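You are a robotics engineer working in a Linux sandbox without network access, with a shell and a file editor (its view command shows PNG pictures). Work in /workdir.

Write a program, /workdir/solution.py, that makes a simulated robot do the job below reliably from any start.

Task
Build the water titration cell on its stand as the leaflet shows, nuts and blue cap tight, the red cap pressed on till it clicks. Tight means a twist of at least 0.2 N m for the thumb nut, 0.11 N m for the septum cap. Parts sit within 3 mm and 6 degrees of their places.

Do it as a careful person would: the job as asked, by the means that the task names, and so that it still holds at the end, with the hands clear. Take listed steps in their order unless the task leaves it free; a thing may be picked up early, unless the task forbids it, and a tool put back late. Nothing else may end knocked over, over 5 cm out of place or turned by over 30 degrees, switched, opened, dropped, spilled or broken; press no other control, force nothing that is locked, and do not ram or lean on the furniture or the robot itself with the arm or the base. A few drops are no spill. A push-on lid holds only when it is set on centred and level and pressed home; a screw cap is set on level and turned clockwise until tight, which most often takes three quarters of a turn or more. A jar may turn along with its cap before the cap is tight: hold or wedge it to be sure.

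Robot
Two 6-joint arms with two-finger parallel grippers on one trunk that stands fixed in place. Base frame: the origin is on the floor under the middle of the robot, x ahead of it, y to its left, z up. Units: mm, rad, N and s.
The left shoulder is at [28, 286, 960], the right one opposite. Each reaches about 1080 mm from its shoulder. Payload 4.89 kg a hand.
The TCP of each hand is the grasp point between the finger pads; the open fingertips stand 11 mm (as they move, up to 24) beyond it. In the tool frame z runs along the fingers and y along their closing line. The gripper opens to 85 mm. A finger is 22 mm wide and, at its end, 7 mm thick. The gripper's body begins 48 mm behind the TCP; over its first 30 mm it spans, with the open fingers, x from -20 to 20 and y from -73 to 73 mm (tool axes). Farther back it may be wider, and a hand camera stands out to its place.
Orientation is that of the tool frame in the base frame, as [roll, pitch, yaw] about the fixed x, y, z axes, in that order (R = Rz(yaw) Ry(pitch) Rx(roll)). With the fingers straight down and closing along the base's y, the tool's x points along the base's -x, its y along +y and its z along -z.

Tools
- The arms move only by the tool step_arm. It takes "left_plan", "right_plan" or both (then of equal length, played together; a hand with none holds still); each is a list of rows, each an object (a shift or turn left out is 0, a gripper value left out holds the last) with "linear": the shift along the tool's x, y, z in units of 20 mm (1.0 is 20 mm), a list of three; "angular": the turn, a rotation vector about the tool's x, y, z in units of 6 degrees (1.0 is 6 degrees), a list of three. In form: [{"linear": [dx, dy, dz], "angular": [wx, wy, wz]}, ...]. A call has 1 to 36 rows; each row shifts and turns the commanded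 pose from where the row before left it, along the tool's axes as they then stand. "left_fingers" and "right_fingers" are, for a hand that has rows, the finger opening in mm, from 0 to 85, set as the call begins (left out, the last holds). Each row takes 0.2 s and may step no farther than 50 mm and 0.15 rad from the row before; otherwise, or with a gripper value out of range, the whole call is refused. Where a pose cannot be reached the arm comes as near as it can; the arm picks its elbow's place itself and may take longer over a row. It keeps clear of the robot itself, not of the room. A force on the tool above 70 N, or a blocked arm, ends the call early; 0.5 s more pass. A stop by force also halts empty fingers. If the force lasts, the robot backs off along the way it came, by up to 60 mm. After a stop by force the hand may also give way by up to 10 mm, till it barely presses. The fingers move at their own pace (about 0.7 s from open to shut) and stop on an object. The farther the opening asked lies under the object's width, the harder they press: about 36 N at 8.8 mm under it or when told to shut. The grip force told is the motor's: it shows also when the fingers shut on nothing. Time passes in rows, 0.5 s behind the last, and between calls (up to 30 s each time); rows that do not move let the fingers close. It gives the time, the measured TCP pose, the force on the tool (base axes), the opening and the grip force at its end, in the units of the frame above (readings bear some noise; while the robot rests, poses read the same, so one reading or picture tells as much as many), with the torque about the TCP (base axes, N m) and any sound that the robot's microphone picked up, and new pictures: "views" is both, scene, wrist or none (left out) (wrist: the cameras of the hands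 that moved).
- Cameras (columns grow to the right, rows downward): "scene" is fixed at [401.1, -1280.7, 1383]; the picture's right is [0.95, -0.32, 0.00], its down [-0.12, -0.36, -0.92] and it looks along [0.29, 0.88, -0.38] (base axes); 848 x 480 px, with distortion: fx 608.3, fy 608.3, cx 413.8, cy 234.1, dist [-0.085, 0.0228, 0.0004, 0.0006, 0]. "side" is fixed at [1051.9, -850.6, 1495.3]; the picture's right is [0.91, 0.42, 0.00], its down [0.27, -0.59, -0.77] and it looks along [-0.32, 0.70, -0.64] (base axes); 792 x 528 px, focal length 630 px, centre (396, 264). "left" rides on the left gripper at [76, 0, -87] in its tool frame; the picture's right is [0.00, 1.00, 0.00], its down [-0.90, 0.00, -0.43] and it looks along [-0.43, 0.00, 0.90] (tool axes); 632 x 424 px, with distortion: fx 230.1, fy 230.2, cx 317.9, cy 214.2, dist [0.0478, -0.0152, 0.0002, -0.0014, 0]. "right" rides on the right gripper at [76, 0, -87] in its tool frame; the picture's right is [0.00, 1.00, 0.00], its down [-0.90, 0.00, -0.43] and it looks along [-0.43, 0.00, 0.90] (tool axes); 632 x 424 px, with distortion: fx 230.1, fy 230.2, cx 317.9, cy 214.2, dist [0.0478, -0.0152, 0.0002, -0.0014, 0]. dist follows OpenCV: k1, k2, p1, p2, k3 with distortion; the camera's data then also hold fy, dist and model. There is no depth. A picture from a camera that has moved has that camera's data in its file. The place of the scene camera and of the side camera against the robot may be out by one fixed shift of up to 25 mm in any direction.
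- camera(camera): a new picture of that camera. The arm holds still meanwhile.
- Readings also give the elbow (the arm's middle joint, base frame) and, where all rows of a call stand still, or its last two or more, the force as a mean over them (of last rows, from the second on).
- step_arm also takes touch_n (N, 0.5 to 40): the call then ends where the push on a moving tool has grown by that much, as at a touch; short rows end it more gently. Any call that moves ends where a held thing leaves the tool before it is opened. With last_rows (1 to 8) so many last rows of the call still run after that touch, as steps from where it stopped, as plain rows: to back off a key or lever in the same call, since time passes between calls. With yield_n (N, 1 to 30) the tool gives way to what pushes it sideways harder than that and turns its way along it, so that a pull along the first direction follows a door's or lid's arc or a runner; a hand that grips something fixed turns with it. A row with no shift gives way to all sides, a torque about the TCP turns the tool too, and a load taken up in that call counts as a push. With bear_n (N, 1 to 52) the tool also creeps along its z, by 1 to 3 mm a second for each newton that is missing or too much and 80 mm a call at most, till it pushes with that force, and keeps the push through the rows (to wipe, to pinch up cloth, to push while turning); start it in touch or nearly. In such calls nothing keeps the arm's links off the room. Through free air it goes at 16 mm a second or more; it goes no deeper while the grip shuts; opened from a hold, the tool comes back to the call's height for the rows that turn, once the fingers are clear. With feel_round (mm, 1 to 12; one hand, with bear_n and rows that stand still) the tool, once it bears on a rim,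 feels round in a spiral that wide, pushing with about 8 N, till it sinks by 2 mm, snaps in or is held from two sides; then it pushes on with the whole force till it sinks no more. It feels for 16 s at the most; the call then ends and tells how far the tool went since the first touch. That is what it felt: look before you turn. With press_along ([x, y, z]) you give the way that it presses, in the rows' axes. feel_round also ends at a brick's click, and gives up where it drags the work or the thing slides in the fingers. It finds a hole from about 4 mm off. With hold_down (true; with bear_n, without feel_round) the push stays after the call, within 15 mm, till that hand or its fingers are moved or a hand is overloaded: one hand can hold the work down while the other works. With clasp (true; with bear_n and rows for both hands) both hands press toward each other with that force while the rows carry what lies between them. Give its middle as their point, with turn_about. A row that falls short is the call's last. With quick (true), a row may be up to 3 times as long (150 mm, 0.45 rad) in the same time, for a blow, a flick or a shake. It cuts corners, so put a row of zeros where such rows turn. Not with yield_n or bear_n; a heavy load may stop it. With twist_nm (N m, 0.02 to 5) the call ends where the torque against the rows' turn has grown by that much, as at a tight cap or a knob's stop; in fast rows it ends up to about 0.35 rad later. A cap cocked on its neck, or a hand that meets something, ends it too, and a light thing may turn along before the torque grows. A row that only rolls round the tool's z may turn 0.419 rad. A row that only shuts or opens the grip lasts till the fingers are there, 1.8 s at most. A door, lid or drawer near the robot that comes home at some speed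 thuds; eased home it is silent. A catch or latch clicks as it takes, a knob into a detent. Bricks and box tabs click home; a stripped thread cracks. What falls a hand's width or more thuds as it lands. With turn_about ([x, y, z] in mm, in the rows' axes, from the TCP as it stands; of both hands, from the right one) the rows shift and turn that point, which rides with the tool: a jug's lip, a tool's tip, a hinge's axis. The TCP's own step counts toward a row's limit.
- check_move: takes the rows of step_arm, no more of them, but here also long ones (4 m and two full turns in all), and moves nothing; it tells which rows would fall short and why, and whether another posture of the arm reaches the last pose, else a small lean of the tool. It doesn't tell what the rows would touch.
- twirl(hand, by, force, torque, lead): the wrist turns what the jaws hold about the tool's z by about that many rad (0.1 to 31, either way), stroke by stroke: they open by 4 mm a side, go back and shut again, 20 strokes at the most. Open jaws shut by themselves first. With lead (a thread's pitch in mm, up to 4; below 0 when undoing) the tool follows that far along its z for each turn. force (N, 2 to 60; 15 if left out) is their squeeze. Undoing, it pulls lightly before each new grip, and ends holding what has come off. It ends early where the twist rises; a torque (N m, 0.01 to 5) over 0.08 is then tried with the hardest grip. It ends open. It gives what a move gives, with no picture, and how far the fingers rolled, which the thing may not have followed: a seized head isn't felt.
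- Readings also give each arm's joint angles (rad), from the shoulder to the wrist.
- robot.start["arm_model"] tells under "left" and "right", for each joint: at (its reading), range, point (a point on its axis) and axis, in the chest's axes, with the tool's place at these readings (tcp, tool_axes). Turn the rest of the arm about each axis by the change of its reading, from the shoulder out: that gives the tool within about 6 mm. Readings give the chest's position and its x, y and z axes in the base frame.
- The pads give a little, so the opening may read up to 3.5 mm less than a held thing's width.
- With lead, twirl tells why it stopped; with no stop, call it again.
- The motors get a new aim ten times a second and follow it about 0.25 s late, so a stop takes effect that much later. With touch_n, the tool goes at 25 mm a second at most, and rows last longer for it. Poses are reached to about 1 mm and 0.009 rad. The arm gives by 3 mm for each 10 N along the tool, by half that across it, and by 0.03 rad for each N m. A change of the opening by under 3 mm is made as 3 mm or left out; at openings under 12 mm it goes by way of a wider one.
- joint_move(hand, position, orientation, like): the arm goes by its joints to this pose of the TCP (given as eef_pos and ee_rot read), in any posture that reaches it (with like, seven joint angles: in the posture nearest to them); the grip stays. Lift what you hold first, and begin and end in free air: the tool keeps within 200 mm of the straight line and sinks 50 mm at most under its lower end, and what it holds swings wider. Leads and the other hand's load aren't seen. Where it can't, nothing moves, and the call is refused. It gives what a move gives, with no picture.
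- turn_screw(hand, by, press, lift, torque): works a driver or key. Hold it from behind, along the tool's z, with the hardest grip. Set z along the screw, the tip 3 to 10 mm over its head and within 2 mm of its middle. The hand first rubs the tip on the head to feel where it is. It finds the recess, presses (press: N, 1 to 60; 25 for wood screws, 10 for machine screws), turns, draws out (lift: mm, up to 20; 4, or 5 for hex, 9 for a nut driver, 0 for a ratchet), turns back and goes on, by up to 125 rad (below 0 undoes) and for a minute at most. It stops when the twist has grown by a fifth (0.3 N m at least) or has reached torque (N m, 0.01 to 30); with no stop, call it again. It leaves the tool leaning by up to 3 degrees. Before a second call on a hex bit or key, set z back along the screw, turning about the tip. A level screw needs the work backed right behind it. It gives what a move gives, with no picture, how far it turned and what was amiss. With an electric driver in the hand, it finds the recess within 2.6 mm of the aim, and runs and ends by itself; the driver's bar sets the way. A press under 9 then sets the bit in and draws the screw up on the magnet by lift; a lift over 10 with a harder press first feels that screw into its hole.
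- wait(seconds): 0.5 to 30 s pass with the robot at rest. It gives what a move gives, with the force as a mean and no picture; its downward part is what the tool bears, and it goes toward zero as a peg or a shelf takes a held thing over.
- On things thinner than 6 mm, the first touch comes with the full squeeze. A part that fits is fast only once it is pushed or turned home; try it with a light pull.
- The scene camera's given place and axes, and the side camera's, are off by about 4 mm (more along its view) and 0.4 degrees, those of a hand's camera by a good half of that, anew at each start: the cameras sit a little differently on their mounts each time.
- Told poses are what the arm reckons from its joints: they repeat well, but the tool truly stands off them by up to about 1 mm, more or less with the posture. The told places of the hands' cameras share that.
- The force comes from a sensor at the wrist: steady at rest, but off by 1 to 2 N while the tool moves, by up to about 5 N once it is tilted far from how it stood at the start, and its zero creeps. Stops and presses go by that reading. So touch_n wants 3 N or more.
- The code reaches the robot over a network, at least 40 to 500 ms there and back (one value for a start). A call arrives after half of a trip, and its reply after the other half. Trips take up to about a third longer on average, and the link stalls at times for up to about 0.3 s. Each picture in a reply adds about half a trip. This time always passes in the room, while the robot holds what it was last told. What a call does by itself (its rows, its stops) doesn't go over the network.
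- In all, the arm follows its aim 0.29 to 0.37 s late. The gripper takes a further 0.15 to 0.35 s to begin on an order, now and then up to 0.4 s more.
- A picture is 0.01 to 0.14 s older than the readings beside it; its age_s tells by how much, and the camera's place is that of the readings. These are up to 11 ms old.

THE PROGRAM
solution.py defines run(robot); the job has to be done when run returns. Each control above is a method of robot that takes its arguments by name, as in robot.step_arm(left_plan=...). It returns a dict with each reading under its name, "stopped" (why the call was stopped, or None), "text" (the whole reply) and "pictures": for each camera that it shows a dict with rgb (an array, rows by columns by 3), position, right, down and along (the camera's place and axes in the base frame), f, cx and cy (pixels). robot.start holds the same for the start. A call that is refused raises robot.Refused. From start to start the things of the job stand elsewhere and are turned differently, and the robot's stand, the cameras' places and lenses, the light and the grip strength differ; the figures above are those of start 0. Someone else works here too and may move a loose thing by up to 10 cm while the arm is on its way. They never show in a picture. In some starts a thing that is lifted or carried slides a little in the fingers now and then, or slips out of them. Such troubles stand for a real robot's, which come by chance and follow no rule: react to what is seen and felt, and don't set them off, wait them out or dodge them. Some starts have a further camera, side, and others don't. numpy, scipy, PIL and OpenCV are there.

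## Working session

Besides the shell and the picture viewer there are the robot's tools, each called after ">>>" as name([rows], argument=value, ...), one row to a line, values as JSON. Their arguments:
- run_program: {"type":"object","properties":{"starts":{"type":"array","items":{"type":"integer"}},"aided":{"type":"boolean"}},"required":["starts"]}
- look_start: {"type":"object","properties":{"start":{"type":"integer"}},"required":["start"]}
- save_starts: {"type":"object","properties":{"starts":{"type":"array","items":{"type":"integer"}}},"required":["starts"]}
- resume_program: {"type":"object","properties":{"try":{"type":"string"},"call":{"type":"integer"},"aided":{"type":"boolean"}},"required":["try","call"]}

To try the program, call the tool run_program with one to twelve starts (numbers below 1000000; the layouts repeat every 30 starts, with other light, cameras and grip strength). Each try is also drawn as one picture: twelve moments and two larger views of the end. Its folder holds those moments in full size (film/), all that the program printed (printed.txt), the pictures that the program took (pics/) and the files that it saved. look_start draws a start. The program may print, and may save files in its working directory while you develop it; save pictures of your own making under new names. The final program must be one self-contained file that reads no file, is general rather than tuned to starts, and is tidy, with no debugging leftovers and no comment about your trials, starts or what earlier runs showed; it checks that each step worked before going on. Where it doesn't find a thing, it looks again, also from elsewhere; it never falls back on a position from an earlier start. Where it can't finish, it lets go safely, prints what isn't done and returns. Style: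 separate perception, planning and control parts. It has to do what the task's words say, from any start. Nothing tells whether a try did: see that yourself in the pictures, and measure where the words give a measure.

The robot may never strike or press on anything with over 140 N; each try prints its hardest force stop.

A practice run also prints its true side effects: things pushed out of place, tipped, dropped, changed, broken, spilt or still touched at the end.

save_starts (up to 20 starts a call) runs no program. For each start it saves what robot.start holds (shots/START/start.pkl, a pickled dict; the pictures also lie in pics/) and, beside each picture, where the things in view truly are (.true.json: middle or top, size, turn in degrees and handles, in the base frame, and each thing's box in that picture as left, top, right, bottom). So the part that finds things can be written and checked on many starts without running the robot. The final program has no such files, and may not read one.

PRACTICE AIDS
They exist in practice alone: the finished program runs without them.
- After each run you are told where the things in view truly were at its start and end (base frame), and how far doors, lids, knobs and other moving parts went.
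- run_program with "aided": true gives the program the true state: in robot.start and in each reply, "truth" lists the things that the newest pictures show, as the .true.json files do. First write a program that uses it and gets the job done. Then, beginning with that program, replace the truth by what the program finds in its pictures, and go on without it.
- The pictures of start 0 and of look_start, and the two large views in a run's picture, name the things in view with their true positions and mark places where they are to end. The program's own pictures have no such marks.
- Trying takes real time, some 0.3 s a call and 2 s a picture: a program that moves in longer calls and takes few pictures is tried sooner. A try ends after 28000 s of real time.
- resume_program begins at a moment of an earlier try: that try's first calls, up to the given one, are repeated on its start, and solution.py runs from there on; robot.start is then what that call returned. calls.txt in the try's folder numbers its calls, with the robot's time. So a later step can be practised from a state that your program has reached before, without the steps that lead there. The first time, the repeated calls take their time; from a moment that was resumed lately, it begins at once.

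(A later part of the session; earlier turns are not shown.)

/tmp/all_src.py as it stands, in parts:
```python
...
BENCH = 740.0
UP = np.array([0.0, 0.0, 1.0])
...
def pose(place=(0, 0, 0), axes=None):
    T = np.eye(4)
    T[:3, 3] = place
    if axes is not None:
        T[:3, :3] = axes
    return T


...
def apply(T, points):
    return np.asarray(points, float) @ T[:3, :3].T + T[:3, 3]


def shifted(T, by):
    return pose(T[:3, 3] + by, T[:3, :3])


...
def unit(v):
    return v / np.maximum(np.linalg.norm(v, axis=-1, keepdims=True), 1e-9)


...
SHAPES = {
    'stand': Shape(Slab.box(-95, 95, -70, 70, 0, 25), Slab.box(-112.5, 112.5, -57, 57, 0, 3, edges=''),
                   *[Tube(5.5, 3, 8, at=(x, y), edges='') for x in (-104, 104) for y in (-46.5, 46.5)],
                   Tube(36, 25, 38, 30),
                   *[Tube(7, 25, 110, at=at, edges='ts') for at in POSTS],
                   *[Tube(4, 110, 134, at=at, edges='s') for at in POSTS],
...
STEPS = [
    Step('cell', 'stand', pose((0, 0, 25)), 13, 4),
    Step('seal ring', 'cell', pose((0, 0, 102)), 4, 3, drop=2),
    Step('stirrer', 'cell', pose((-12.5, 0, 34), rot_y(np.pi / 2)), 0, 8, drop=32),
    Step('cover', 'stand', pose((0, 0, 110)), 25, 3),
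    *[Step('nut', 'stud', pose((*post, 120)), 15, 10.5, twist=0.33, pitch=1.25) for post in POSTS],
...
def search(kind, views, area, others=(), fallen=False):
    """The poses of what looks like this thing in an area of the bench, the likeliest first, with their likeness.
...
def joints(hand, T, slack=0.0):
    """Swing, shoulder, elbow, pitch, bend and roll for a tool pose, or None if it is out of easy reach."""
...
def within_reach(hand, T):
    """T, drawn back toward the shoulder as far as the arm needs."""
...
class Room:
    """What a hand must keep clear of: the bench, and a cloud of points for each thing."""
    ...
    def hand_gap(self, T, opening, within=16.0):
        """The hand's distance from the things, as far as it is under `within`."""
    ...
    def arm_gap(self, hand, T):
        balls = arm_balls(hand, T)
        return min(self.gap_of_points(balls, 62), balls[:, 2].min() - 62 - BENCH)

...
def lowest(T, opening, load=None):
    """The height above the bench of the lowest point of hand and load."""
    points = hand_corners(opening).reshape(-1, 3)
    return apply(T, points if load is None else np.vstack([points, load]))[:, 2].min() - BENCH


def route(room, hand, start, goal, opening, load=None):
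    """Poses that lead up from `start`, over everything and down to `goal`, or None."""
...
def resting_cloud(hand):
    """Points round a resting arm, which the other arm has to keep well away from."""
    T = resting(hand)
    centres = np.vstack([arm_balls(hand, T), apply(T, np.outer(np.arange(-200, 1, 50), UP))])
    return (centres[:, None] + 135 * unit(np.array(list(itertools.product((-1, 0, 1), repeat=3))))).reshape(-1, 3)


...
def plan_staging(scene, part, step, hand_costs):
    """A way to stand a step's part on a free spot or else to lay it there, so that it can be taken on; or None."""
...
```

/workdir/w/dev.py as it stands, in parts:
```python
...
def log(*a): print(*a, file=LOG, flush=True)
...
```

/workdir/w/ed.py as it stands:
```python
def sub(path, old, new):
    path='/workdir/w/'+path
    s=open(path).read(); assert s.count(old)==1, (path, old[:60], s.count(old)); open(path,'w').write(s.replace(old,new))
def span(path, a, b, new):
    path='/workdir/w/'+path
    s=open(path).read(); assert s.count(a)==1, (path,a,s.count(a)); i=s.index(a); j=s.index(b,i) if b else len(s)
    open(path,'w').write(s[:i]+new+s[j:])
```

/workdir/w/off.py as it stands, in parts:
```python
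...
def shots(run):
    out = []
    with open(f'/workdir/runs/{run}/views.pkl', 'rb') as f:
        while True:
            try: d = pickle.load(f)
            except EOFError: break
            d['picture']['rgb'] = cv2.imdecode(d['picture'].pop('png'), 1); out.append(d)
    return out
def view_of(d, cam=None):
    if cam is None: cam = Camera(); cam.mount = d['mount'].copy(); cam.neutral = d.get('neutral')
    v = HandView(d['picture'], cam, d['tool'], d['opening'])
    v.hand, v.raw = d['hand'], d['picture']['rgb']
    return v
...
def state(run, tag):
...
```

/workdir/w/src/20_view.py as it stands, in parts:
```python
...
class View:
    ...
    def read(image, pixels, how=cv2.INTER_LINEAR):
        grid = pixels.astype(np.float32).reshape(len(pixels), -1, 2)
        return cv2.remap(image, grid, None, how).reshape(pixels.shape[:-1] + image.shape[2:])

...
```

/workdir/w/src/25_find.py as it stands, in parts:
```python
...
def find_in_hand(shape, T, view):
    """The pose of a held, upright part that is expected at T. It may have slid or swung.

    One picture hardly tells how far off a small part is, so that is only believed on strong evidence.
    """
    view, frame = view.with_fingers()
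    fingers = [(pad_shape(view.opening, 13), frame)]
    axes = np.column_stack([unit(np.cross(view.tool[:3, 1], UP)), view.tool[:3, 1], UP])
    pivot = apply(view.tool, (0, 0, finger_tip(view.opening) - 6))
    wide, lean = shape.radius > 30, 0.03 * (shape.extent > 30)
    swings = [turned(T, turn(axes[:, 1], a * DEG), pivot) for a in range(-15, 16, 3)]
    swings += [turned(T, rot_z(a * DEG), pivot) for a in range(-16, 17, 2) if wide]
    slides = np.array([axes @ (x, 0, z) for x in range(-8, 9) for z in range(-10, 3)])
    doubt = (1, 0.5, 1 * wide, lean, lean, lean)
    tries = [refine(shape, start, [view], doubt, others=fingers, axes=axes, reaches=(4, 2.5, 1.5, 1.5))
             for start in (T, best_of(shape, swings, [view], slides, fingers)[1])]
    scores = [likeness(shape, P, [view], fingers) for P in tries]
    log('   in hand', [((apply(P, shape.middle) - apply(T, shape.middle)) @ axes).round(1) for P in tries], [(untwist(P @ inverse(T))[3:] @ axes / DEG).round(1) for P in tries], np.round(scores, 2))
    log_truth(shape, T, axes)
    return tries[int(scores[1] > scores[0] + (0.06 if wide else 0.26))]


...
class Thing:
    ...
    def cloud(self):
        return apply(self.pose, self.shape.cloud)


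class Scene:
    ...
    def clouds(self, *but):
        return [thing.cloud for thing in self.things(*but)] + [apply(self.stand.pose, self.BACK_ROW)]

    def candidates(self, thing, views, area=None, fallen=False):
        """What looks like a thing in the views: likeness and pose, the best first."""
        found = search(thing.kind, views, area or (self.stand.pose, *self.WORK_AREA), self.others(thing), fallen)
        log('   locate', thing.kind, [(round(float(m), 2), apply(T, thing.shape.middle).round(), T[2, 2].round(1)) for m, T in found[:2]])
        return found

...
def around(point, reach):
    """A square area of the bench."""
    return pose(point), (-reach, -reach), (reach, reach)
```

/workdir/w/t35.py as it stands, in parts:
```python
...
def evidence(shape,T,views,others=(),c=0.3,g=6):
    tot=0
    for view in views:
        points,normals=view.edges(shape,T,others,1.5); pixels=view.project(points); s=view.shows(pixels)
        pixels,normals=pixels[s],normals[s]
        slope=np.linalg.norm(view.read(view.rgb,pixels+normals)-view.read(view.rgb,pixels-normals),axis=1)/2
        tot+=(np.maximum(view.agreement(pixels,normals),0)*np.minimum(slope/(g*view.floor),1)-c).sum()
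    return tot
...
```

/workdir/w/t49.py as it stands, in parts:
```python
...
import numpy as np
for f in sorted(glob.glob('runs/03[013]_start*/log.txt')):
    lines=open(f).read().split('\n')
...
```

```bash
cd /workdir/w; python3 show.py 038_start623:43,44,45 -k "red cap,drying tube" -p -c 2 -r 60 -s 4 -z 30; grep -h -A0 "in hand" ../runs/03[138]_start*/log.txt | wc -l; for f in ../runs/03[0138]_start*/log.txt; do awk -v f=$f '/^PLAN/{k=$2" "$3; t=$0} /in hand/{print k, f, $0}' $f; done | grep "^red cap" | sed -E 's#../runs/##; s#/log.txt##; s/array//g' | cut -c1-170
```

```text
859
red cap 030_start134    in hand [([1.4, 0.2, 0. ]), ([ 4.7,  0. , -4. ])] [([0., 0., 0.]), ([-0.,  3.,  0.])] [0.51 0.65]
red cap 031_start150    in hand [([0.6, 0.1, 0. ]), ([ 7.6, -0.4, -6.4])] [([0., 0., 0.]), ([-0., -3., -0.])] [0.56 0.67]
red cap 031_start153    in hand [([ 0.2,  0.1, -0. ]), ([ 6.7,  0.1, -4. ])] [([0., 0., 0.]), ([0., 0., 0.])] [0.75 0.76]
red cap 031_start154    in hand [([ 1.6, -0.1, -0. ]), ([ 7.6,  0.1, -7. ])] [([0., 0., 0.]), ([-0., -3., -0.])] [0.61 0.63]
red cap 031_start155    in hand [([ 0.7, -0. ,  0. ]), ([ 5. ,  0.2, -4.8])] [([0., 0., 0.]), ([-0.,  3., -0.])] [0.6  0.68]
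red cap 031_start156    in hand [([ 0.2, -0.1, -0. ]), ([ 1.3, -0.1, -2. ])] [([0., 0., 0.]), ([-0., -3., -0.])] [0.55 0.6 ]
red cap 031_start158    in hand [([-0.7, -0.3,  0. ]), ([ 5. ,  0.4, -8. ])] [([0., 0., 0.]), ([ 0., -3.,  0.])] [0.56 0.66]
red cap 031_start158    in hand [([0.2, 0. , 0. ]), ([ 4.1,  0. , -6. ])] [([0., 0., 0.]), ([0., 0., 0.])] [0.58 0.62]
red cap 031_start162    in hand [([0.2, 0. , 0. ]), ([ 5.2,  0.2, -7. ])] [([0., 0., 0.]), ([0., 0., 0.])] [0.59 0.66]
red cap 031_start167    in hand [([ 0.7, -0. ,  0. ]), ([ 6.9,  0.1, -7. ])] [([0., 0., 0.]), ([0., 0., 0.])] [0.62 0.69]
red cap 031_start168    in hand [([-0.3,  0.1,  0. ]), ([ 8.2,  0.2, -9.2])] [([0., 0., 0.]), ([-0., -3., -0.])] [0.51 0.63]
red cap 031_start171    in hand [([0.2, 0. , 0. ]), ([ 3.7,  0.1, -5. ])] [([0., 0., 0.]), ([0., 3., 0.])] [0.61 0.76]
red cap 031_start172    in hand [([ 0., -0., -0.]), ([ 6.8, -0.1, -7.8])] [([0., 0., 0.]), ([0., 3., 0.])] [0.53 0.69]
red cap 031_start176    in hand [([ 0.5,  0.1, -0. ]), ([ 3.3,  0. , -5. ])] [([0., 0., 0.]), ([-0.,  6., -0.])] [0.56 0.62]
red cap 033_start600    in hand [([0.8, 0.1, 0. ]), ([ 7.9, -0. , -6.6])] [([0., 0., 0.]), ([0., 3., 0.])] [0.55 0.71]
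red cap 033_start606    in hand [([ 0.8, -0.2, -0. ]), ([ 3.9, -0.1, -4. ])] [([0., 0., 0.]), ([-0.,  3.,  0.])] [0.6  0.71]
red cap 033_start607    in hand [([ 0.1, -0.2, -0. ]), ([ 5.,  0., -7.])] [([0., 0., 0.]), ([-0.,  3.,  0.])] [0.51 0.63]
red cap 033_start611    in hand [([ 0.6, -0.2, -0. ]), ([ 2.3, -0. , -2. ])] [([0., 0., 0.]), ([0., 3., 0.])] [0.56 0.64]
red cap 033_start612    in hand [([ 0.5, -0.1,  0. ]), ([  6.5,   0.1, -10. ])] [([0., 0., 0.]), ([ 0.,  3., -0.])] [0.56 0.65]
red cap 033_start613    in hand [([ 1., -0.,  0.]), ([ 8.9, -0.2, -5. ])] [([0., 0., 0.]), ([0., 0., 0.])] [0.49 0.59]
red cap 033_start615    in hand [([ 0.2, -0.1,  0. ]), ([ 6.1, -0.1, -8. ])] [([0., 0., 0.]), ([0., 0., 0.])] [0.51 0.65]
red cap 033_start616    in hand [([ 0.,  0., -0.]), ([ 6.4, -0.1, -9. ])] [([0., 0., 0.]), ([ 0., -6.,  0.])] [0.55 0.65]
red cap 033_start617    in hand [([-0. ,  0.1,  0. ]), ([ 6.9,  0. , -6.8])] [([0., 0., 0.]), ([0., 3., 0.])] [0.54 0.7 ]
red cap 033_start618    in hand [([-0.5,  0.1,  0. ]), ([ 7. , -0.3, -7.8])] [([0., 0., 0.]), ([0., 3., 0.])] [0.57 0.67]
red cap 033_start619    in hand [([ 0.1, -0.2,  0. ]), ([ 6. , -0.1, -8. ])] [([0., 0., 0.]), ([0., 0., 0.])] [0.63 0.67]
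red cap 038_start621    in hand [([ 0.7, -0.1,  0. ]), ([ 3.5,  0. , -4. ])] [([0., 0., 0.]), ([-0.,  3., -0.])] [0.61 0.69]
red cap 038_start622    in hand [([ 0.5, -0.1, -0. ]), ([ 4.8,  0.1, -4.8])] [([0., 0., 0.]), ([0., 3., 0.])] [0.57 0.69]
red cap 038_start623    in hand [([0.6, 0.1, 0. ]), ([ 7.3, -0. , -2.7])] [([0., 0., 0.]), ([0., 3., 0.])] [0.32 0.59]
red cap 038_start623    in hand [([-0.3, -0. , -0. ]), ([2.7, 0.1, 0.3])] [([0., 0., 0.]), ([-0., -6., -0.])] [0.56 0.65]
red cap 038_start624    in hand [([-0.3, -0.3,  0. ]), ([ 7. , -0.3, -8. ])] [([0., 0., 0.]), ([0., 0., 0.])] [0.64 0.73]
red cap 038_start625    in hand [([-0.2, -0.1,  0. ]), ([-2.2, -0.2,  1.4])] [([0., 0., 0.]), ([-0., -6.,  0.])] [0.57 0.56]
red cap 038_start626    in hand [([ 0., -0.,  0.]), ([ 1.6, -0. , -3. ])] [([0., 0., 0.]), ([ 0.,  6., -0.])] [0.62 0.67]
red cap 038_start627    in hand [([-0.4, -0.2, -0. ]), ([ 3.7, -0.2, -4.8])] [([0., 0., 0.]), ([-0.,  3.,  0.])] [0.62 0.75]
red cap 038_start628    in hand [([ 2.4, -0. ,  0. ]), ([ 5.2, -0.1, -3. ])] [([0., 0., 0.]), ([ 0., -3.,  0.])] [0.58 0.64]
red cap 038_start629    in hand [([ 0.3, -0.1,  0. ]), ([ 6. , -0.3, -8. ])] [([0., 0., 0.]), ([-0.,  3., -0.])] [0.53 0.64]
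red cap 038_start630    in hand [([ 1.6,  0. , -0. ]), ([ 8. ,  0.2, -5.6])] [([0., 0., 0.]), ([ 0.,  3., -0.])] [0.55 0.74]
red cap 038_start631    in hand [([-0.1,  0. ,  0. ]), ([ 6.7, -0.4, -7.8])] [([0., 0., 0.]), ([0., 3., 0.])] [0.57 0.74]
```

View /workdir/w/a.png

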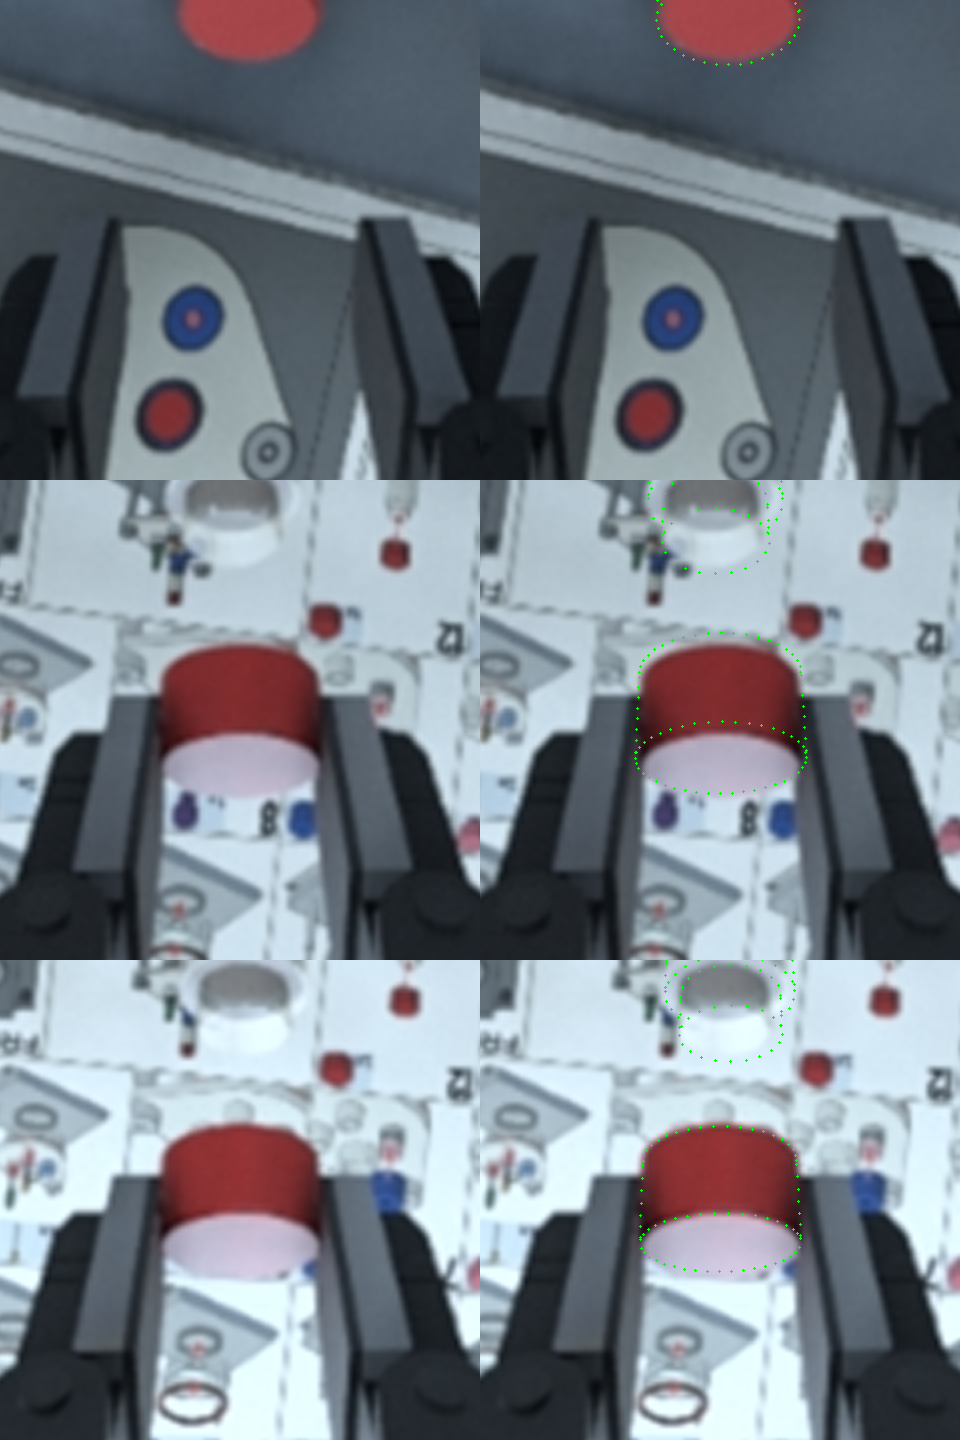

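```bash
cd /workdir; cat > w/t53.py <<'EOF'
import re,glob
import numpy as np
for f in sorted(glob.glob('runs/0[23]*_start*/log.txt')):
    L=open(f).read().split('\n'); kind=None
    for i,l in enumerate(L):
        if l.startswith('PLAN'): kind=re.match(r'PLAN (.*?) (left|right)',l).group(1); tilt=re.search(r'tilt (\[.*?\])',l); tilt=tilt and tilt.group(1)
        if l.startswith('   shot'): shot=l.split()[1]
        if 'in hand' in l and l.count('array')==4:
            A=[np.array(x.replace(',',' ').split(),float) for x in re.findall(r'\[([-0-9., ]+)\]',l)]
            if len(A)<5: continue
            s=A[4]
            if s[1]-s[0]>0.19 and kind not in ('cell','seal ring','cover'):
                nxt=[x.strip()[:75] for x in L[i+1:i+25] if re.match(r'\s*(LEFT|AIM|TROUBLE|TRUE)',x)][:3]
                print(f[5:-8],shot,kind,tilt,A[0],A[1],A[3][1],s,'|',' | '.join(re.sub(r'AIM.*vision','v',x) for x in nxt))
EOF
python3 w/t53.py | cut -c1-230
```

```text
020_start3 47 red cap [22, 22] [0.7 0.1 0. ] [ 2.2  0.1 -1.2] 6.0 [0.44 0.65] | LEFT red cap 1.1 of 8 | v [-1.27  1.89] final [-1.04  2.02] force [
024_start6 20 indicator [1, 0] [0.1 0.1 0. ] [ 7.9  0.  -7.8] -6.3 [0.16 0.43] | TRUE indicator [ 3.2 -0.1  0.7] tilt 8
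029_start136 27 septum [0, 0] [ 0.1 -0.1  0. ] [ 5.3 -0.2 -9. ] 6.0 [0.33 0.53] | TRUE septum [-0.7 -0.5  0.1] tilt 0 | LEFT septum 0.5 of 6 | v [1.   0.73] final [0.82 0.26] force [-0.28
031_start155 27 septum [0, 0] [ 0.2 -0.   0. ] [ 5.4  0.  -8. ] 3.0 [0.38 0.58] | TRUE septum [0.1 0.5 0.5] tilt 0 | LEFT septum -1.1 of 6 | v [ 1.04 -0.52] final [ 0.6  -0.94]
033_start611 31 septum [0, 0] [ 0.2  0.2 -0. ] [  7.   0. -10.] 6.0 [0.27 0.52] | LEFT septum 4.2 of 6 | LEFT after feeling -0.2 | v [0.15 0.81] final [-0.02  1.04]
033_start619 32 septum [0, 0] [ 0.1 -0.1  0. ] [  6.7  -0.  -10. ] 3.0 [0.36 0.55] | LEFT septum 0.3 of 6 | v [-0.46 -0.3 ] final [-0.52 -0.1 ]
033_start619 36 stopper [0, 0] [-0.2  0.   0. ] [ 5.7  0.  -8. ] 0.0 [0.37 0.57] | LEFT stopper 8.8 of 12 | LEFT after feeling 3.9 | v [-0.25 -0.68] final [-1.25 -0.73]
038_start623 44 red cap [30, 30] [0.6 0.1 0. ] [ 7.3 -0.  -2.7] 3.0 [0.32 0.59] | LEFT red cap 5.7 of 8 | LEFT after feeling 5.8 | v [ 0.35 -0.15] final [-0.69 -2.43]
038_start625 29 blue cap [30, 30] [-0.2 -0.2 -0. ] [-2.6 -0.2 -3.3] 3.0 [0.28 0.81] | LEFT blue cap 3.2 of 16 | v [ 0.36 -0.24] final [0.84 0.17]
038_start626 27 septum [0, 0] [ 0.8 -0.  -0. ] [ 6.9  0.  -9.9] 6.0 [0.37 0.57] | LEFT septum 0.7 of 6 | v [0.31 0.25] final [0.4  0.63]
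038_start630 66 drying tube [22, 22] [0.7 0.1 0. ] [ 7.6 -0.5 -2.8] 3.0 [0.39 0.59] | LEFT drying tube 18.6 of 18 | LEFT after feeling 1.0 | v [ 1.2  -0.05] final [-0.97 -0.25]
```

```bash
cd /workdir/w; cat > /tmp/e.py <<'EOF'
import sys; sys.path.insert(0,'/workdir/w')
from ed import *
sub('src/25_find.py', '''    doubt = (1, 0.5, 1 * wide, lean, lean, lean)
''', '''    sight = unit(apply(T, shape.middle) - view.eye)
    slides = slides[np.abs(slides @ sight) < 1.5 + 1.4 * np.linalg.norm(np.cross(slides, sight), axis=1)]
    doubt = (1, 0.5, 1 * wide, lean, lean, lean)
''')
sub('src/25_find.py', '''    One picture hardly tells how far off a small part is, so that is only believed on strong evidence.
''', '''    One picture hardly tells how far off a part is, so a slide has to show across the line of sight, and clearly.
''')
EOF
python3 /tmp/e.py; cat > t54.py <<'EOF'
from off import *
for run,n,kind in (('038_start623',44,'red cap'),('038_start625',29,'blue cap'),('038_start626',27,'septum'),('038_start630',66,'drying tube'),('033_start611',31,'septum')):
    d={d['n']:d for d in shots(run)}[n]; v=view_of(d)
    ih=next(ih for k,T,f,ih in d['things'] if k==kind and ih is not None)
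    find_in_hand(SHAPES[kind],d['tool']@ih,v)
sc=state('038_start620','done12'); D=shots('038_start620')
p=sc['drying tube']; print(p.pose[:3,3],p.sure)
V=[view_of(d) for d in D[-3:]]; p.pose=None
p.pose=sc.candidates(p,V,around(np.array([620,45,740.]),60),True)[0][1]
tr=plan_staging(sc,p,STEPS[13],{'left':0,'right':0.7}); g=tr.source@tr.hold
print(tr.hand,tr.cost,g,joints('left',g))
rise=max(45,p.cloud[:,2].max()-BENCH+22-lowest(g,tr.opening)); goal=within_reach('left',shifted(g,UP*rise))
room=Room(sc.clouds()+[resting_cloud('right')])
for up in (0,12,30,45,55,75,100,125,150,200):
    T=within_reach('left',shifted(g,UP*up)); print(up,joints('left',T) is not None,[round(room.hand_gap(T,o),1) for o in (32,85)],round(room.arm_gap('left',T),1))
print(route(room,'left',D[-1]['tool'],goal,85) is not None, route(room,'left',D[-1]['tool'],goal,32) is not None)
EOF
python3 t54.py
```

```text
   in hand [array([0.6, 0.1, 0. ]), array([1. , 0.2, 0.5])] [array([0., 0., 0.]), array([0., 6., 0.])] [0.32 0.58]
   in hand [array([-0.2, -0.2, -0. ]), array([-2.6, -0.2, -3.3])] [array([0., 0., 0.]), array([-0.,  3.,  0.])] [0.28 0.81]
   in hand [array([ 0.8, -0. , -0. ]), array([ 1.1, -0.1, -0.9])] [array([0., 0., 0.]), array([0., 6., 0.])] [0.37 0.53]
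   in hand [array([0.7, 0.1, 0. ]), array([ 6.2, -0.5, -1. ])] [array([-1.3,  0.5,  0. ]), array([-0.9, -0.9, -0. ])] [0.39 0.57]
   in hand [array([ 0.2,  0.2, -0. ]), array([ 1.1, -0.1, -1. ])] [array([0., 0., 0.]), array([ 0.,  6., -0.])] [0.27 0.5 ]
[609.91   6.56 751.01] False
   locate drying tube [(0.52, array([620.,  45., 751.]), np.float64(-0.0)), (0.14, array([626.,  39., 775.]), np.float64(-1.0))]
left 4.853186648851222 [[ -0.45   0.82  -0.36 634.11]
 [  0.64   0.57   0.51  25.17]
 [  0.62   0.    -0.78 766.82]
 [  0.     0.     0.     1.  ]] [-0.5   1.11  0.82  0.62  1.85 -0.37]
0 True [np.float64(5.0), np.float64(10.3)] 16.0
12 True [np.float64(5.5), np.float64(9.2)] 16.0
30 True [np.float64(11.3), np.float64(8.4)] 16.0
45 True [np.float64(12.6), np.float64(7.8)] 16.0
55 True [np.float64(16.0), np.float64(7.0)] 16.0
75 True [16.0, np.float64(6.3)] 16.0
100 True [16.0, 16.0] 16.0
125 True [16.0, 16.0] 16.0
150 True [16.0, 16.0] 16.0
200 True [16.0, 16.0] 16.0
False True
```

```bash
cd /workdir/w; grep -n "def travel" -A60 src/50_job.py; cat final.sh build.sh; cat t54.py
```

```text
27:    def travel(self, arm, goal, opening=None, part=None):
28-        """Goes over everything to the goal, with a part in the hand or else with the jaws set to `opening`."""
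29-        load = apply(inverse(arm.pose), part.cloud) if part else None
30-        trip = self.room(arm, part), arm.hand, arm.aim, goal, max(round(arm.opening), opening or 0), load
31-        way = part and low_route(*trip)
32-        if part and not way: log('   no low route')  # dev
33-        way = way or route(*trip)
34-        if way is None:
35-            raise Trouble(f'the {arm.hand} arm has no way to get there')
36-        arm.follow(way, fingers=opening)
37-
38-    def withdraw(self):
39-        """Brings the working arm to rest."""
40-        arm = self.arms[self.busy]
41-        if np.linalg.norm(untwist(inverse(arm.pose) @ resting(arm.hand))[:3]) > 20:
42-            self.travel(arm, resting(arm.hand))
43-
44-    def use(self, hand):
45-        if self.busy != hand:
46-            self.busy = other_hand(hand)
47-            self.withdraw()
48-            self.busy = hand
49-        return self.arms[hand]
50-
51-    def look_from(self, eye, yaw):
52-        """A picture from about this place, or from higher up if there is no room, by the hand that suits best."""
53-        axes = leaning(heading(self.scene.stand.pose) + np.pi / 2 + yaw, 0)
54-        wanted = pose(eye - axes @ CAMERA[:3, 3], axes)
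55-        goals = {hand: within_reach(hand, wanted) for hand in HANDS}
56-        hand = min(HANDS, key=lambda hand: apart(goals[hand], wanted) + 0.1 * np.linalg.norm(eye - shoulder(hand))
57-                   + 1e4 * (joints(hand, goals[hand]) is None))
58-        arm = self.use(hand)
59-        room, goal = self.room(arm), goals[hand]
60-        while room.gap(hand, goal, 85) < 15 and goal[2, 3] < BENCH + 330:
61-            goal = within_reach(hand, shifted(goal, UP * 15))
62-        self.travel(arm, goal, 85)
63-        return arm.look()
64-
65-    def look_over(self, spots, height):
66-        return [self.look_from(apply(self.scene.stand.pose, (x, y, height)), yaw * DEG) for x, y, yaw in spots]
67-
68-    def find_stand(self):
69-        """Looks from high above wherever the fixed cameras suggest the stand, and then all along the bench."""
70-        scene = self.scene
71-        fixed = [View(picture, Camera()) for name, picture in self.robot.start['pictures'].items() if name not in HANDS]
72-        area = pose((720, -150, BENCH)), (-430, -750), (430, 750)
73-        suggested = [found for view in fixed for found in search('stand', [view], area)]
74-        suggested = [T for _, T in sorted(suggested, key=lambda found: -found[0])]
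75-        for T in suggested + [pose((760, y, BENCH), rot_z(-np.pi / 2)) for y in (0, -280, 280, -560)]:
76-            scene.stand.pose = T
77-            view = self.look_from(apply(T, (0, -130, 400)), 0)
78-            if scene.locate(scene.stand, [view], around(T[:3, 3], 200)):
79-                return
80-        raise Trouble('the stand cannot be found')
81-
82-    def survey(self):
83-        scene = self.scene
84-        self.find_stand()
85-        scene.leaflet.pose = scene.stand.pose @ pose((0, 220, 0), rot_x(64 * DEG))
86-        views = self.look_over(SURVEY, 305)
87-        scene.leaflet.pose = None
#!/bin/bash
# the clean program: the sources without the dev hooks
cd /workdir
cat w/src/*.py | grep -vE '^\s*(log|log_truth|trace|keep|checkpoint)\(|# dev$' > ${1:-solution.py}
python3 -m py_compile ${1:-solution.py} && wc -l ${1:-solution.py}
#!/bin/bash
# usage: build.sh experiment.py [run tag] -> solution.py with dev hooks (and the state of a checkpoint)
cd /workdir; cat w/src/*.py w/dev.py w/lib7.py "w/$1" > solution.py
if [ -n "$2" ]; then L=$(grep -F "'tag': '$3'" runs/$2/state.txt | tail -1); echo "STATE = $L" >> solution.py; echo "$L" | cut -c1-50; fi
python3 -m py_compile solution.py
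from off import *
for run,n,kind in (('038_start623',44,'red cap'),('038_start625',29,'blue cap'),('038_start626',27,'septum'),('038_start630',66,'drying tube'),('033_start611',31,'septum')):
    d={d['n']:d for d in shots(run)}[n]; v=view_of(d)
    ih=next(ih for k,T,f,ih in d['things'] if k==kind and ih is not None)
    find_in_hand(SHAPES[kind],d['tool']@ih,v)
sc=state('038_start620','done12'); D=shots('038_start620')
p=sc['drying tube']; print(p.pose[:3,3],p.sure)
V=[view_of(d) for d in D[-3:]]; p.pose=None
p.pose=sc.candidates(p,V,around(np.array([620,45,740.]),60),True)[0][1]
tr=plan_staging(sc,p,STEPS[13],{'left':0,'right':0.7}); g=tr.source@tr.hold
print(tr.hand,tr.cost,g,joints('left',g))
rise=max(45,p.cloud[:,2].max()-BENCH+22-lowest(g,tr.opening)); goal=within_reach('left',shifted(g,UP*rise))
room=Room(sc.clouds()+[resting_cloud('right')])
for up in (0,12,30,45,55,75,100,125,150,200):
    T=within_reach('left',shifted(g,UP*up)); print(up,joints('left',T) is not None,[round(room.hand_gap(T,o),1) for o in (32,85)],round(room.arm_gap('left',T),1))
print(route(room,'left',D[-1]['tool'],goal,85) is not None, route(room,'left',D[-1]['tool'],goal,32) is not None)
```

```bash
cd /workdir/w; wc -l src/*; cat src/30_kin.py
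```

```text
    89 src/00_head.py
   126 src/10_shape.py
   143 src/15_things.py
   398 src/20_view.py
   388 src/25_find.py
   221 src/30_kin.py
   270 src/35_grasp.py
   149 src/40_arm.py
   142 src/50_job.py
   353 src/55_build.py
  2279 total


# ======================================================================================================
# Planning
# ======================================================================================================

SIDE = {'left': 1, 'right': -1}
UPPER_ARM, FOREARM, WRIST_SIDE, WRIST_OUT, TOOL = 425.0, 392.0, 134.0, 100.0, 242.0
STRETCH = 812.0
WRIST_RANGE = 2.95
DOWN = np.diag([-1.0, 1.0, -1.0])


def shoulder(hand):
    return np.array([60.0, 420.0 * SIDE[hand], 960.0])


def flange(hand):
    return np.array([[-1, 0, 0], [0, 0, -SIDE[hand]], [0, -SIDE[hand], 0]])


def arm_plane(hand, T):
    """The arm's swing, the wrist's pitch and bend, and how far out and up the forearm has to reach."""
    wrist = T[:3, 3] - TOOL * T[:3, 2] - shoulder(hand)
    swing = np.arctan2(wrist[1], wrist[0]) + SIDE[hand] * np.arcsin(WRIST_SIDE / max(np.hypot(*wrist[:2]), 200))
    along, wrist = T[:3, 2] @ rot_z(swing), wrist @ rot_z(swing)
    pitch, bend = np.arctan2(-along[0], -along[2]), np.arccos(np.clip(-SIDE[hand] * along[1], -1, 1))
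    return swing, pitch, bend, wrist[0] - WRIST_OUT * np.cos(pitch), wrist[2] + WRIST_OUT * np.sin(pitch)


def joints(hand, T, slack=0.0):
    """Swing, shoulder, elbow, pitch, bend and roll for a tool pose, or None if it is out of easy reach."""
    swing, pitch, bend, out, up = arm_plane(hand, T)
    span = np.hypot(out, up)
    rest = (rot_z(swing) @ rot_y(pitch) @ rot_x(SIDE[hand] * bend)).T @ T[:3, :3] @ flange(hand).T
    roll = np.arctan2(rest[0, 2], rest[0, 0])
    play = 0.03 * slack
    easy = (span < STRETCH + slack and out > 230 - 20 * slack and SIDE[hand] * swing > -1.0 - play
            and -1.75 - play < pitch < 1.2 + play and abs(bend - np.pi / 2) < 1.15 + play
            and abs(roll) < WRIST_RANGE + play)
    if not easy:
        return None
    elbow = np.arccos(min((span ** 2 - UPPER_ARM ** 2 - FOREARM ** 2) / (2 * UPPER_ARM * FOREARM), 1))
    lift = np.arctan2(out, up) - np.arctan2(FOREARM * np.sin(elbow), UPPER_ARM + FOREARM * np.cos(elbow))
    return np.array([swing, lift, elbow, pitch, bend, roll])


def skeleton(hand, q):
    """The elbow, the forearm's end and the two wrist joints."""
    swing, lift, elbow, pitch = q[:4]
    a = np.array([UPPER_ARM * np.sin(lift), 0, UPPER_ARM * np.cos(lift)])
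    b = a + (FOREARM * np.sin(lift + elbow), 0, FOREARM * np.cos(lift + elbow))
    c = b - (0, SIDE[hand] * WRIST_SIDE, 0)
    d = c + (WRIST_OUT * np.cos(pitch), 0, -WRIST_OUT * np.sin(pitch))
    return shoulder(hand) + np.array([a, b, c, d]) @ rot_z(swing).T


def tool_pose(hand, q):
    axes = rot_z(q[0]) @ rot_y(q[3]) @ rot_x(SIDE[hand] * q[4]) @ rot_y(q[5]) @ flange(hand)
    return pose(skeleton(hand, q)[3] + TOOL * axes[:, 2], axes)


def arm_balls(hand, T):
    """Centres of balls, 62 mm in radius, that cover the forearm and the wrist."""
    q = joints(hand, T, slack=8)
    if q is None:
        return T[None, :3, 3] - TOOL * T[:3, 2]
    bones = skeleton(hand, q)
    return np.vstack([np.linspace(a, b, n) for a, b, n in zip(bones, bones[1:], (8, 3, 3))])


def spare_reach(hand, T):
    return STRETCH - np.hypot(*arm_plane(hand, T)[3:])


def within_reach(hand, T):
    """T, drawn back toward the shoulder as far as the arm needs."""
    for _ in range(3):
        swing, _, _, out, up = arm_plane(hand, T)
        over = out - np.sqrt(max((STRETCH - 1) ** 2 - up ** 2, 0))
        T = shifted(T, -rot_z(swing)[:, 0] * max(over, 0))
    return T


def between(A, B, step, angle):
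    """Poses on the straight way from A (left out) to B."""
    spin = Rotation.from_matrix(B[:3, :3] @ A[:3, :3].T).as_rotvec()
    n = max(1, int(np.ceil(max(np.linalg.norm(B[:3, 3] - A[:3, 3]) / step, np.linalg.norm(spin) / angle))))
    return [pose(A[:3, 3] + (B[:3, 3] - A[:3, 3]) * k / n, Rotation.from_rotvec(spin * k / n).as_matrix() @ A[:3, :3])
            for k in range(1, n + 1)]


def by_joints(hand, A, B):
    """Poses on the way from A (left out) to B on which all joints turn evenly, or None."""
    a, b = joints(hand, A, slack=4), joints(hand, B, slack=4)
    if a is None or b is None:
        return None
    fine = [tool_pose(hand, q) for q in np.linspace(a, b, 9)]
    longest = max(max(np.linalg.norm(s[:3]) / 42, np.linalg.norm(s[3:]) / 0.13)
                  for s in (untwist(inverse(P) @ Q) for P, Q in zip(fine, fine[1:])))
    return [tool_pose(hand, q) for q in np.linspace(a, b, int(8 * longest) + 2)[1:-1]] + [B]


class Room:
    """What a hand must keep clear of: the bench, and a cloud of points for each thing."""

    def __init__(self, clouds):
        self.clouds = [(cloud, cloud.min(0), cloud.max(0)) for cloud in clouds]

    def hand_gap(self, T, opening, within=16.0):
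        """The hand's distance from the things, as far as it is under `within`."""
        frames, halves = hand_boxes(opening)
        frames = T @ frames
        spans = np.einsum('kij,kj->ki', np.abs(frames[:, :3, :3]), halves) + within
        lows, highs = frames[:, :3, 3] - spans, frames[:, :3, 3] + spans
        gap = within
        for cloud, low, high in self.clouds:
            for j in np.flatnonzero(((lows < high) & (highs > low)).all(1)):
                beyond = np.abs((cloud - frames[j, :3, 3]) @ frames[j, :3, :3]) - halves[j]
                outside = np.maximum(beyond, 0)
                gap = min(gap, np.sqrt(np.einsum('ij,ij->i', outside, outside).min()))
        return gap

    def gap_of_points(self, points, radius, within=16.0):
        """The distance of balls round these points from the things."""
        gap = within
        for cloud, low, high in self.clouds:
            near = points[((points > low - radius - gap) & (points < high + radius + gap)).all(1)]
            if len(near):
                gap = min(gap, cdist(near, cloud).min() - radius)
        return gap

    def arm_gap(self, hand, T):
        balls = arm_balls(hand, T)
        return min(self.gap_of_points(balls, 62), balls[:, 2].min() - 62 - BENCH)

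    def gap(self, hand, T, opening, load=None):
        """The least distance of arm, hand and load (points in the tool frame) from the things."""
        gap = min(self.hand_gap(T, opening), self.arm_gap(hand, T))
        return gap if load is None else min(gap, self.gap_of_points(apply(T, load), 2))


def lowest(T, opening, load=None):
    """The height above the bench of the lowest point of hand and load."""
    points = hand_corners(opening).reshape(-1, 3)
    return apply(T, points if load is None else np.vstack([points, load]))[:, 2].min() - BENCH


def route(room, hand, start, goal, opening, load=None):
    """Poses that lead up from `start`, over everything and down to `goal`, or None."""
    near = apart(start, goal) < 110 and np.linalg.norm(untwist(inverse(start) @ goal)[3:]) < 0.5
    ends = [min(room.gap(hand, T, opening, load) - 1.5, 12) for T in (start, goal)]
    heights = [lowest(T, opening, load) for T in (start, goal)]

    def rise(T, by):
        return [within_reach(hand, P) for P in between(T, shifted(T, UP * by), 20, 1)] if by > 1 else []

    def clear(poses, margin):
        return all(room.gap(hand, T, opening, load) >= margin for T in poses)

    for level in ([min(heights), max(heights)] if near else []) + list(range(125, 400, 30)):
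        up, down = ([T] + rise(T, level - height) for T, height in zip((start, goal), heights))
        across = by_joints(hand, up[-1], down[-1])
        if across is None:
            continue
        across = [within_reach(hand, shifted(T, UP * max(0, level - lowest(T, opening, load))))
                  for T in across[:-1]] + across[-1:]
        dense = [T for A, B in zip([up[-1]] + across, across) for T in between(A, B, 22, 0.1)]
        if clear(dense, min(ends) if level < 125 else 12) and clear(up[1:], ends[0]) and clear(down[1:], ends[1]):
            return up[2:-1:2] + up[1:][-1:] + across + down[-3:0:-2] + down[:1] * (len(down) > 1)
    return None


def low_route(room, hand, start, goal, opening, load):
    """Like `route`, but slower, and no higher than the things under the way call for: a load should not fall far."""
    def at(T, level):
        return within_reach(hand, shifted(T, UP * (level - lowest(T, opening, load))))

    def needed(T):
        free = (level for level in range(28, 400, 12) if room.gap(hand, at(T, level), opening, load) > 14)
        return next(free, 388) + 12

    ends = [lowest(T, opening, load) for T in (start, goal)]
    way = by_joints(hand, at(start, max(ends[0], 40)), at(goal, max(ends[1], 40)))
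    if way is None:
        return None
    way = [start] + [T for A, B in zip([at(start, max(ends[0], 40))] + way, way) for T in between(A, B, 20, 0.07)]
    levels = np.array([needed(T) for T in way], float)
    levels[[0, -1]] = np.maximum(levels[[0, -1]], ends)
    rows_apart = np.abs(np.arange(len(way))[:, None] - np.arange(len(way)))
    across = [at(T, level) for T, level in zip(way, (levels - 20 * np.maximum(rows_apart - 1, 0)).max(1))]
    up, down = between(start, across[0], 20, 1), between(across[-1], goal, 20, 1)
    margins = [min(room.gap(hand, T, opening, load) - 1.5, 12) for T in (start, goal)]
    for poses, margin in ((up, margins[0]), (across, 12), (down, margins[1])):
        if any(room.gap(hand, T, opening, load) < margin or joints(hand, T, slack=6) is None for T in poses):
            return None
    return up + across[1:] + down


CAMERA = pose((76, 0, -87), np.array([[0, -0.9028, -0.4301], [1, 0, 0], [0, -0.4301, 0.9028]]))


def leaning(yaw, tilt):
    """Tool axes with level jaws: the fingers point down, and by `tilt` toward `yaw`, away from the camera."""
    return rot_z(yaw) @ rot_y(-tilt) @ DOWN


def bearing(hand, point):
    """The direction in which the arm reaches out to a point."""
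    return arm_plane(hand, pose(point, DOWN))[0]


def resting(hand):
    return pose((400, 540 * SIDE[hand], 1100), leaning(0.6 * SIDE[hand], 0))


def resting_cloud(hand):
    """Points round a resting arm, which the other arm has to keep well away from."""
    T = resting(hand)
    centres = np.vstack([arm_balls(hand, T), apply(T, np.outer(np.arange(-200, 1, 50), UP))])
    return (centres[:, None] + 135 * unit(np.array(list(itertools.product((-1, 0, 1), repeat=3))))).reshape(-1, 3)
```

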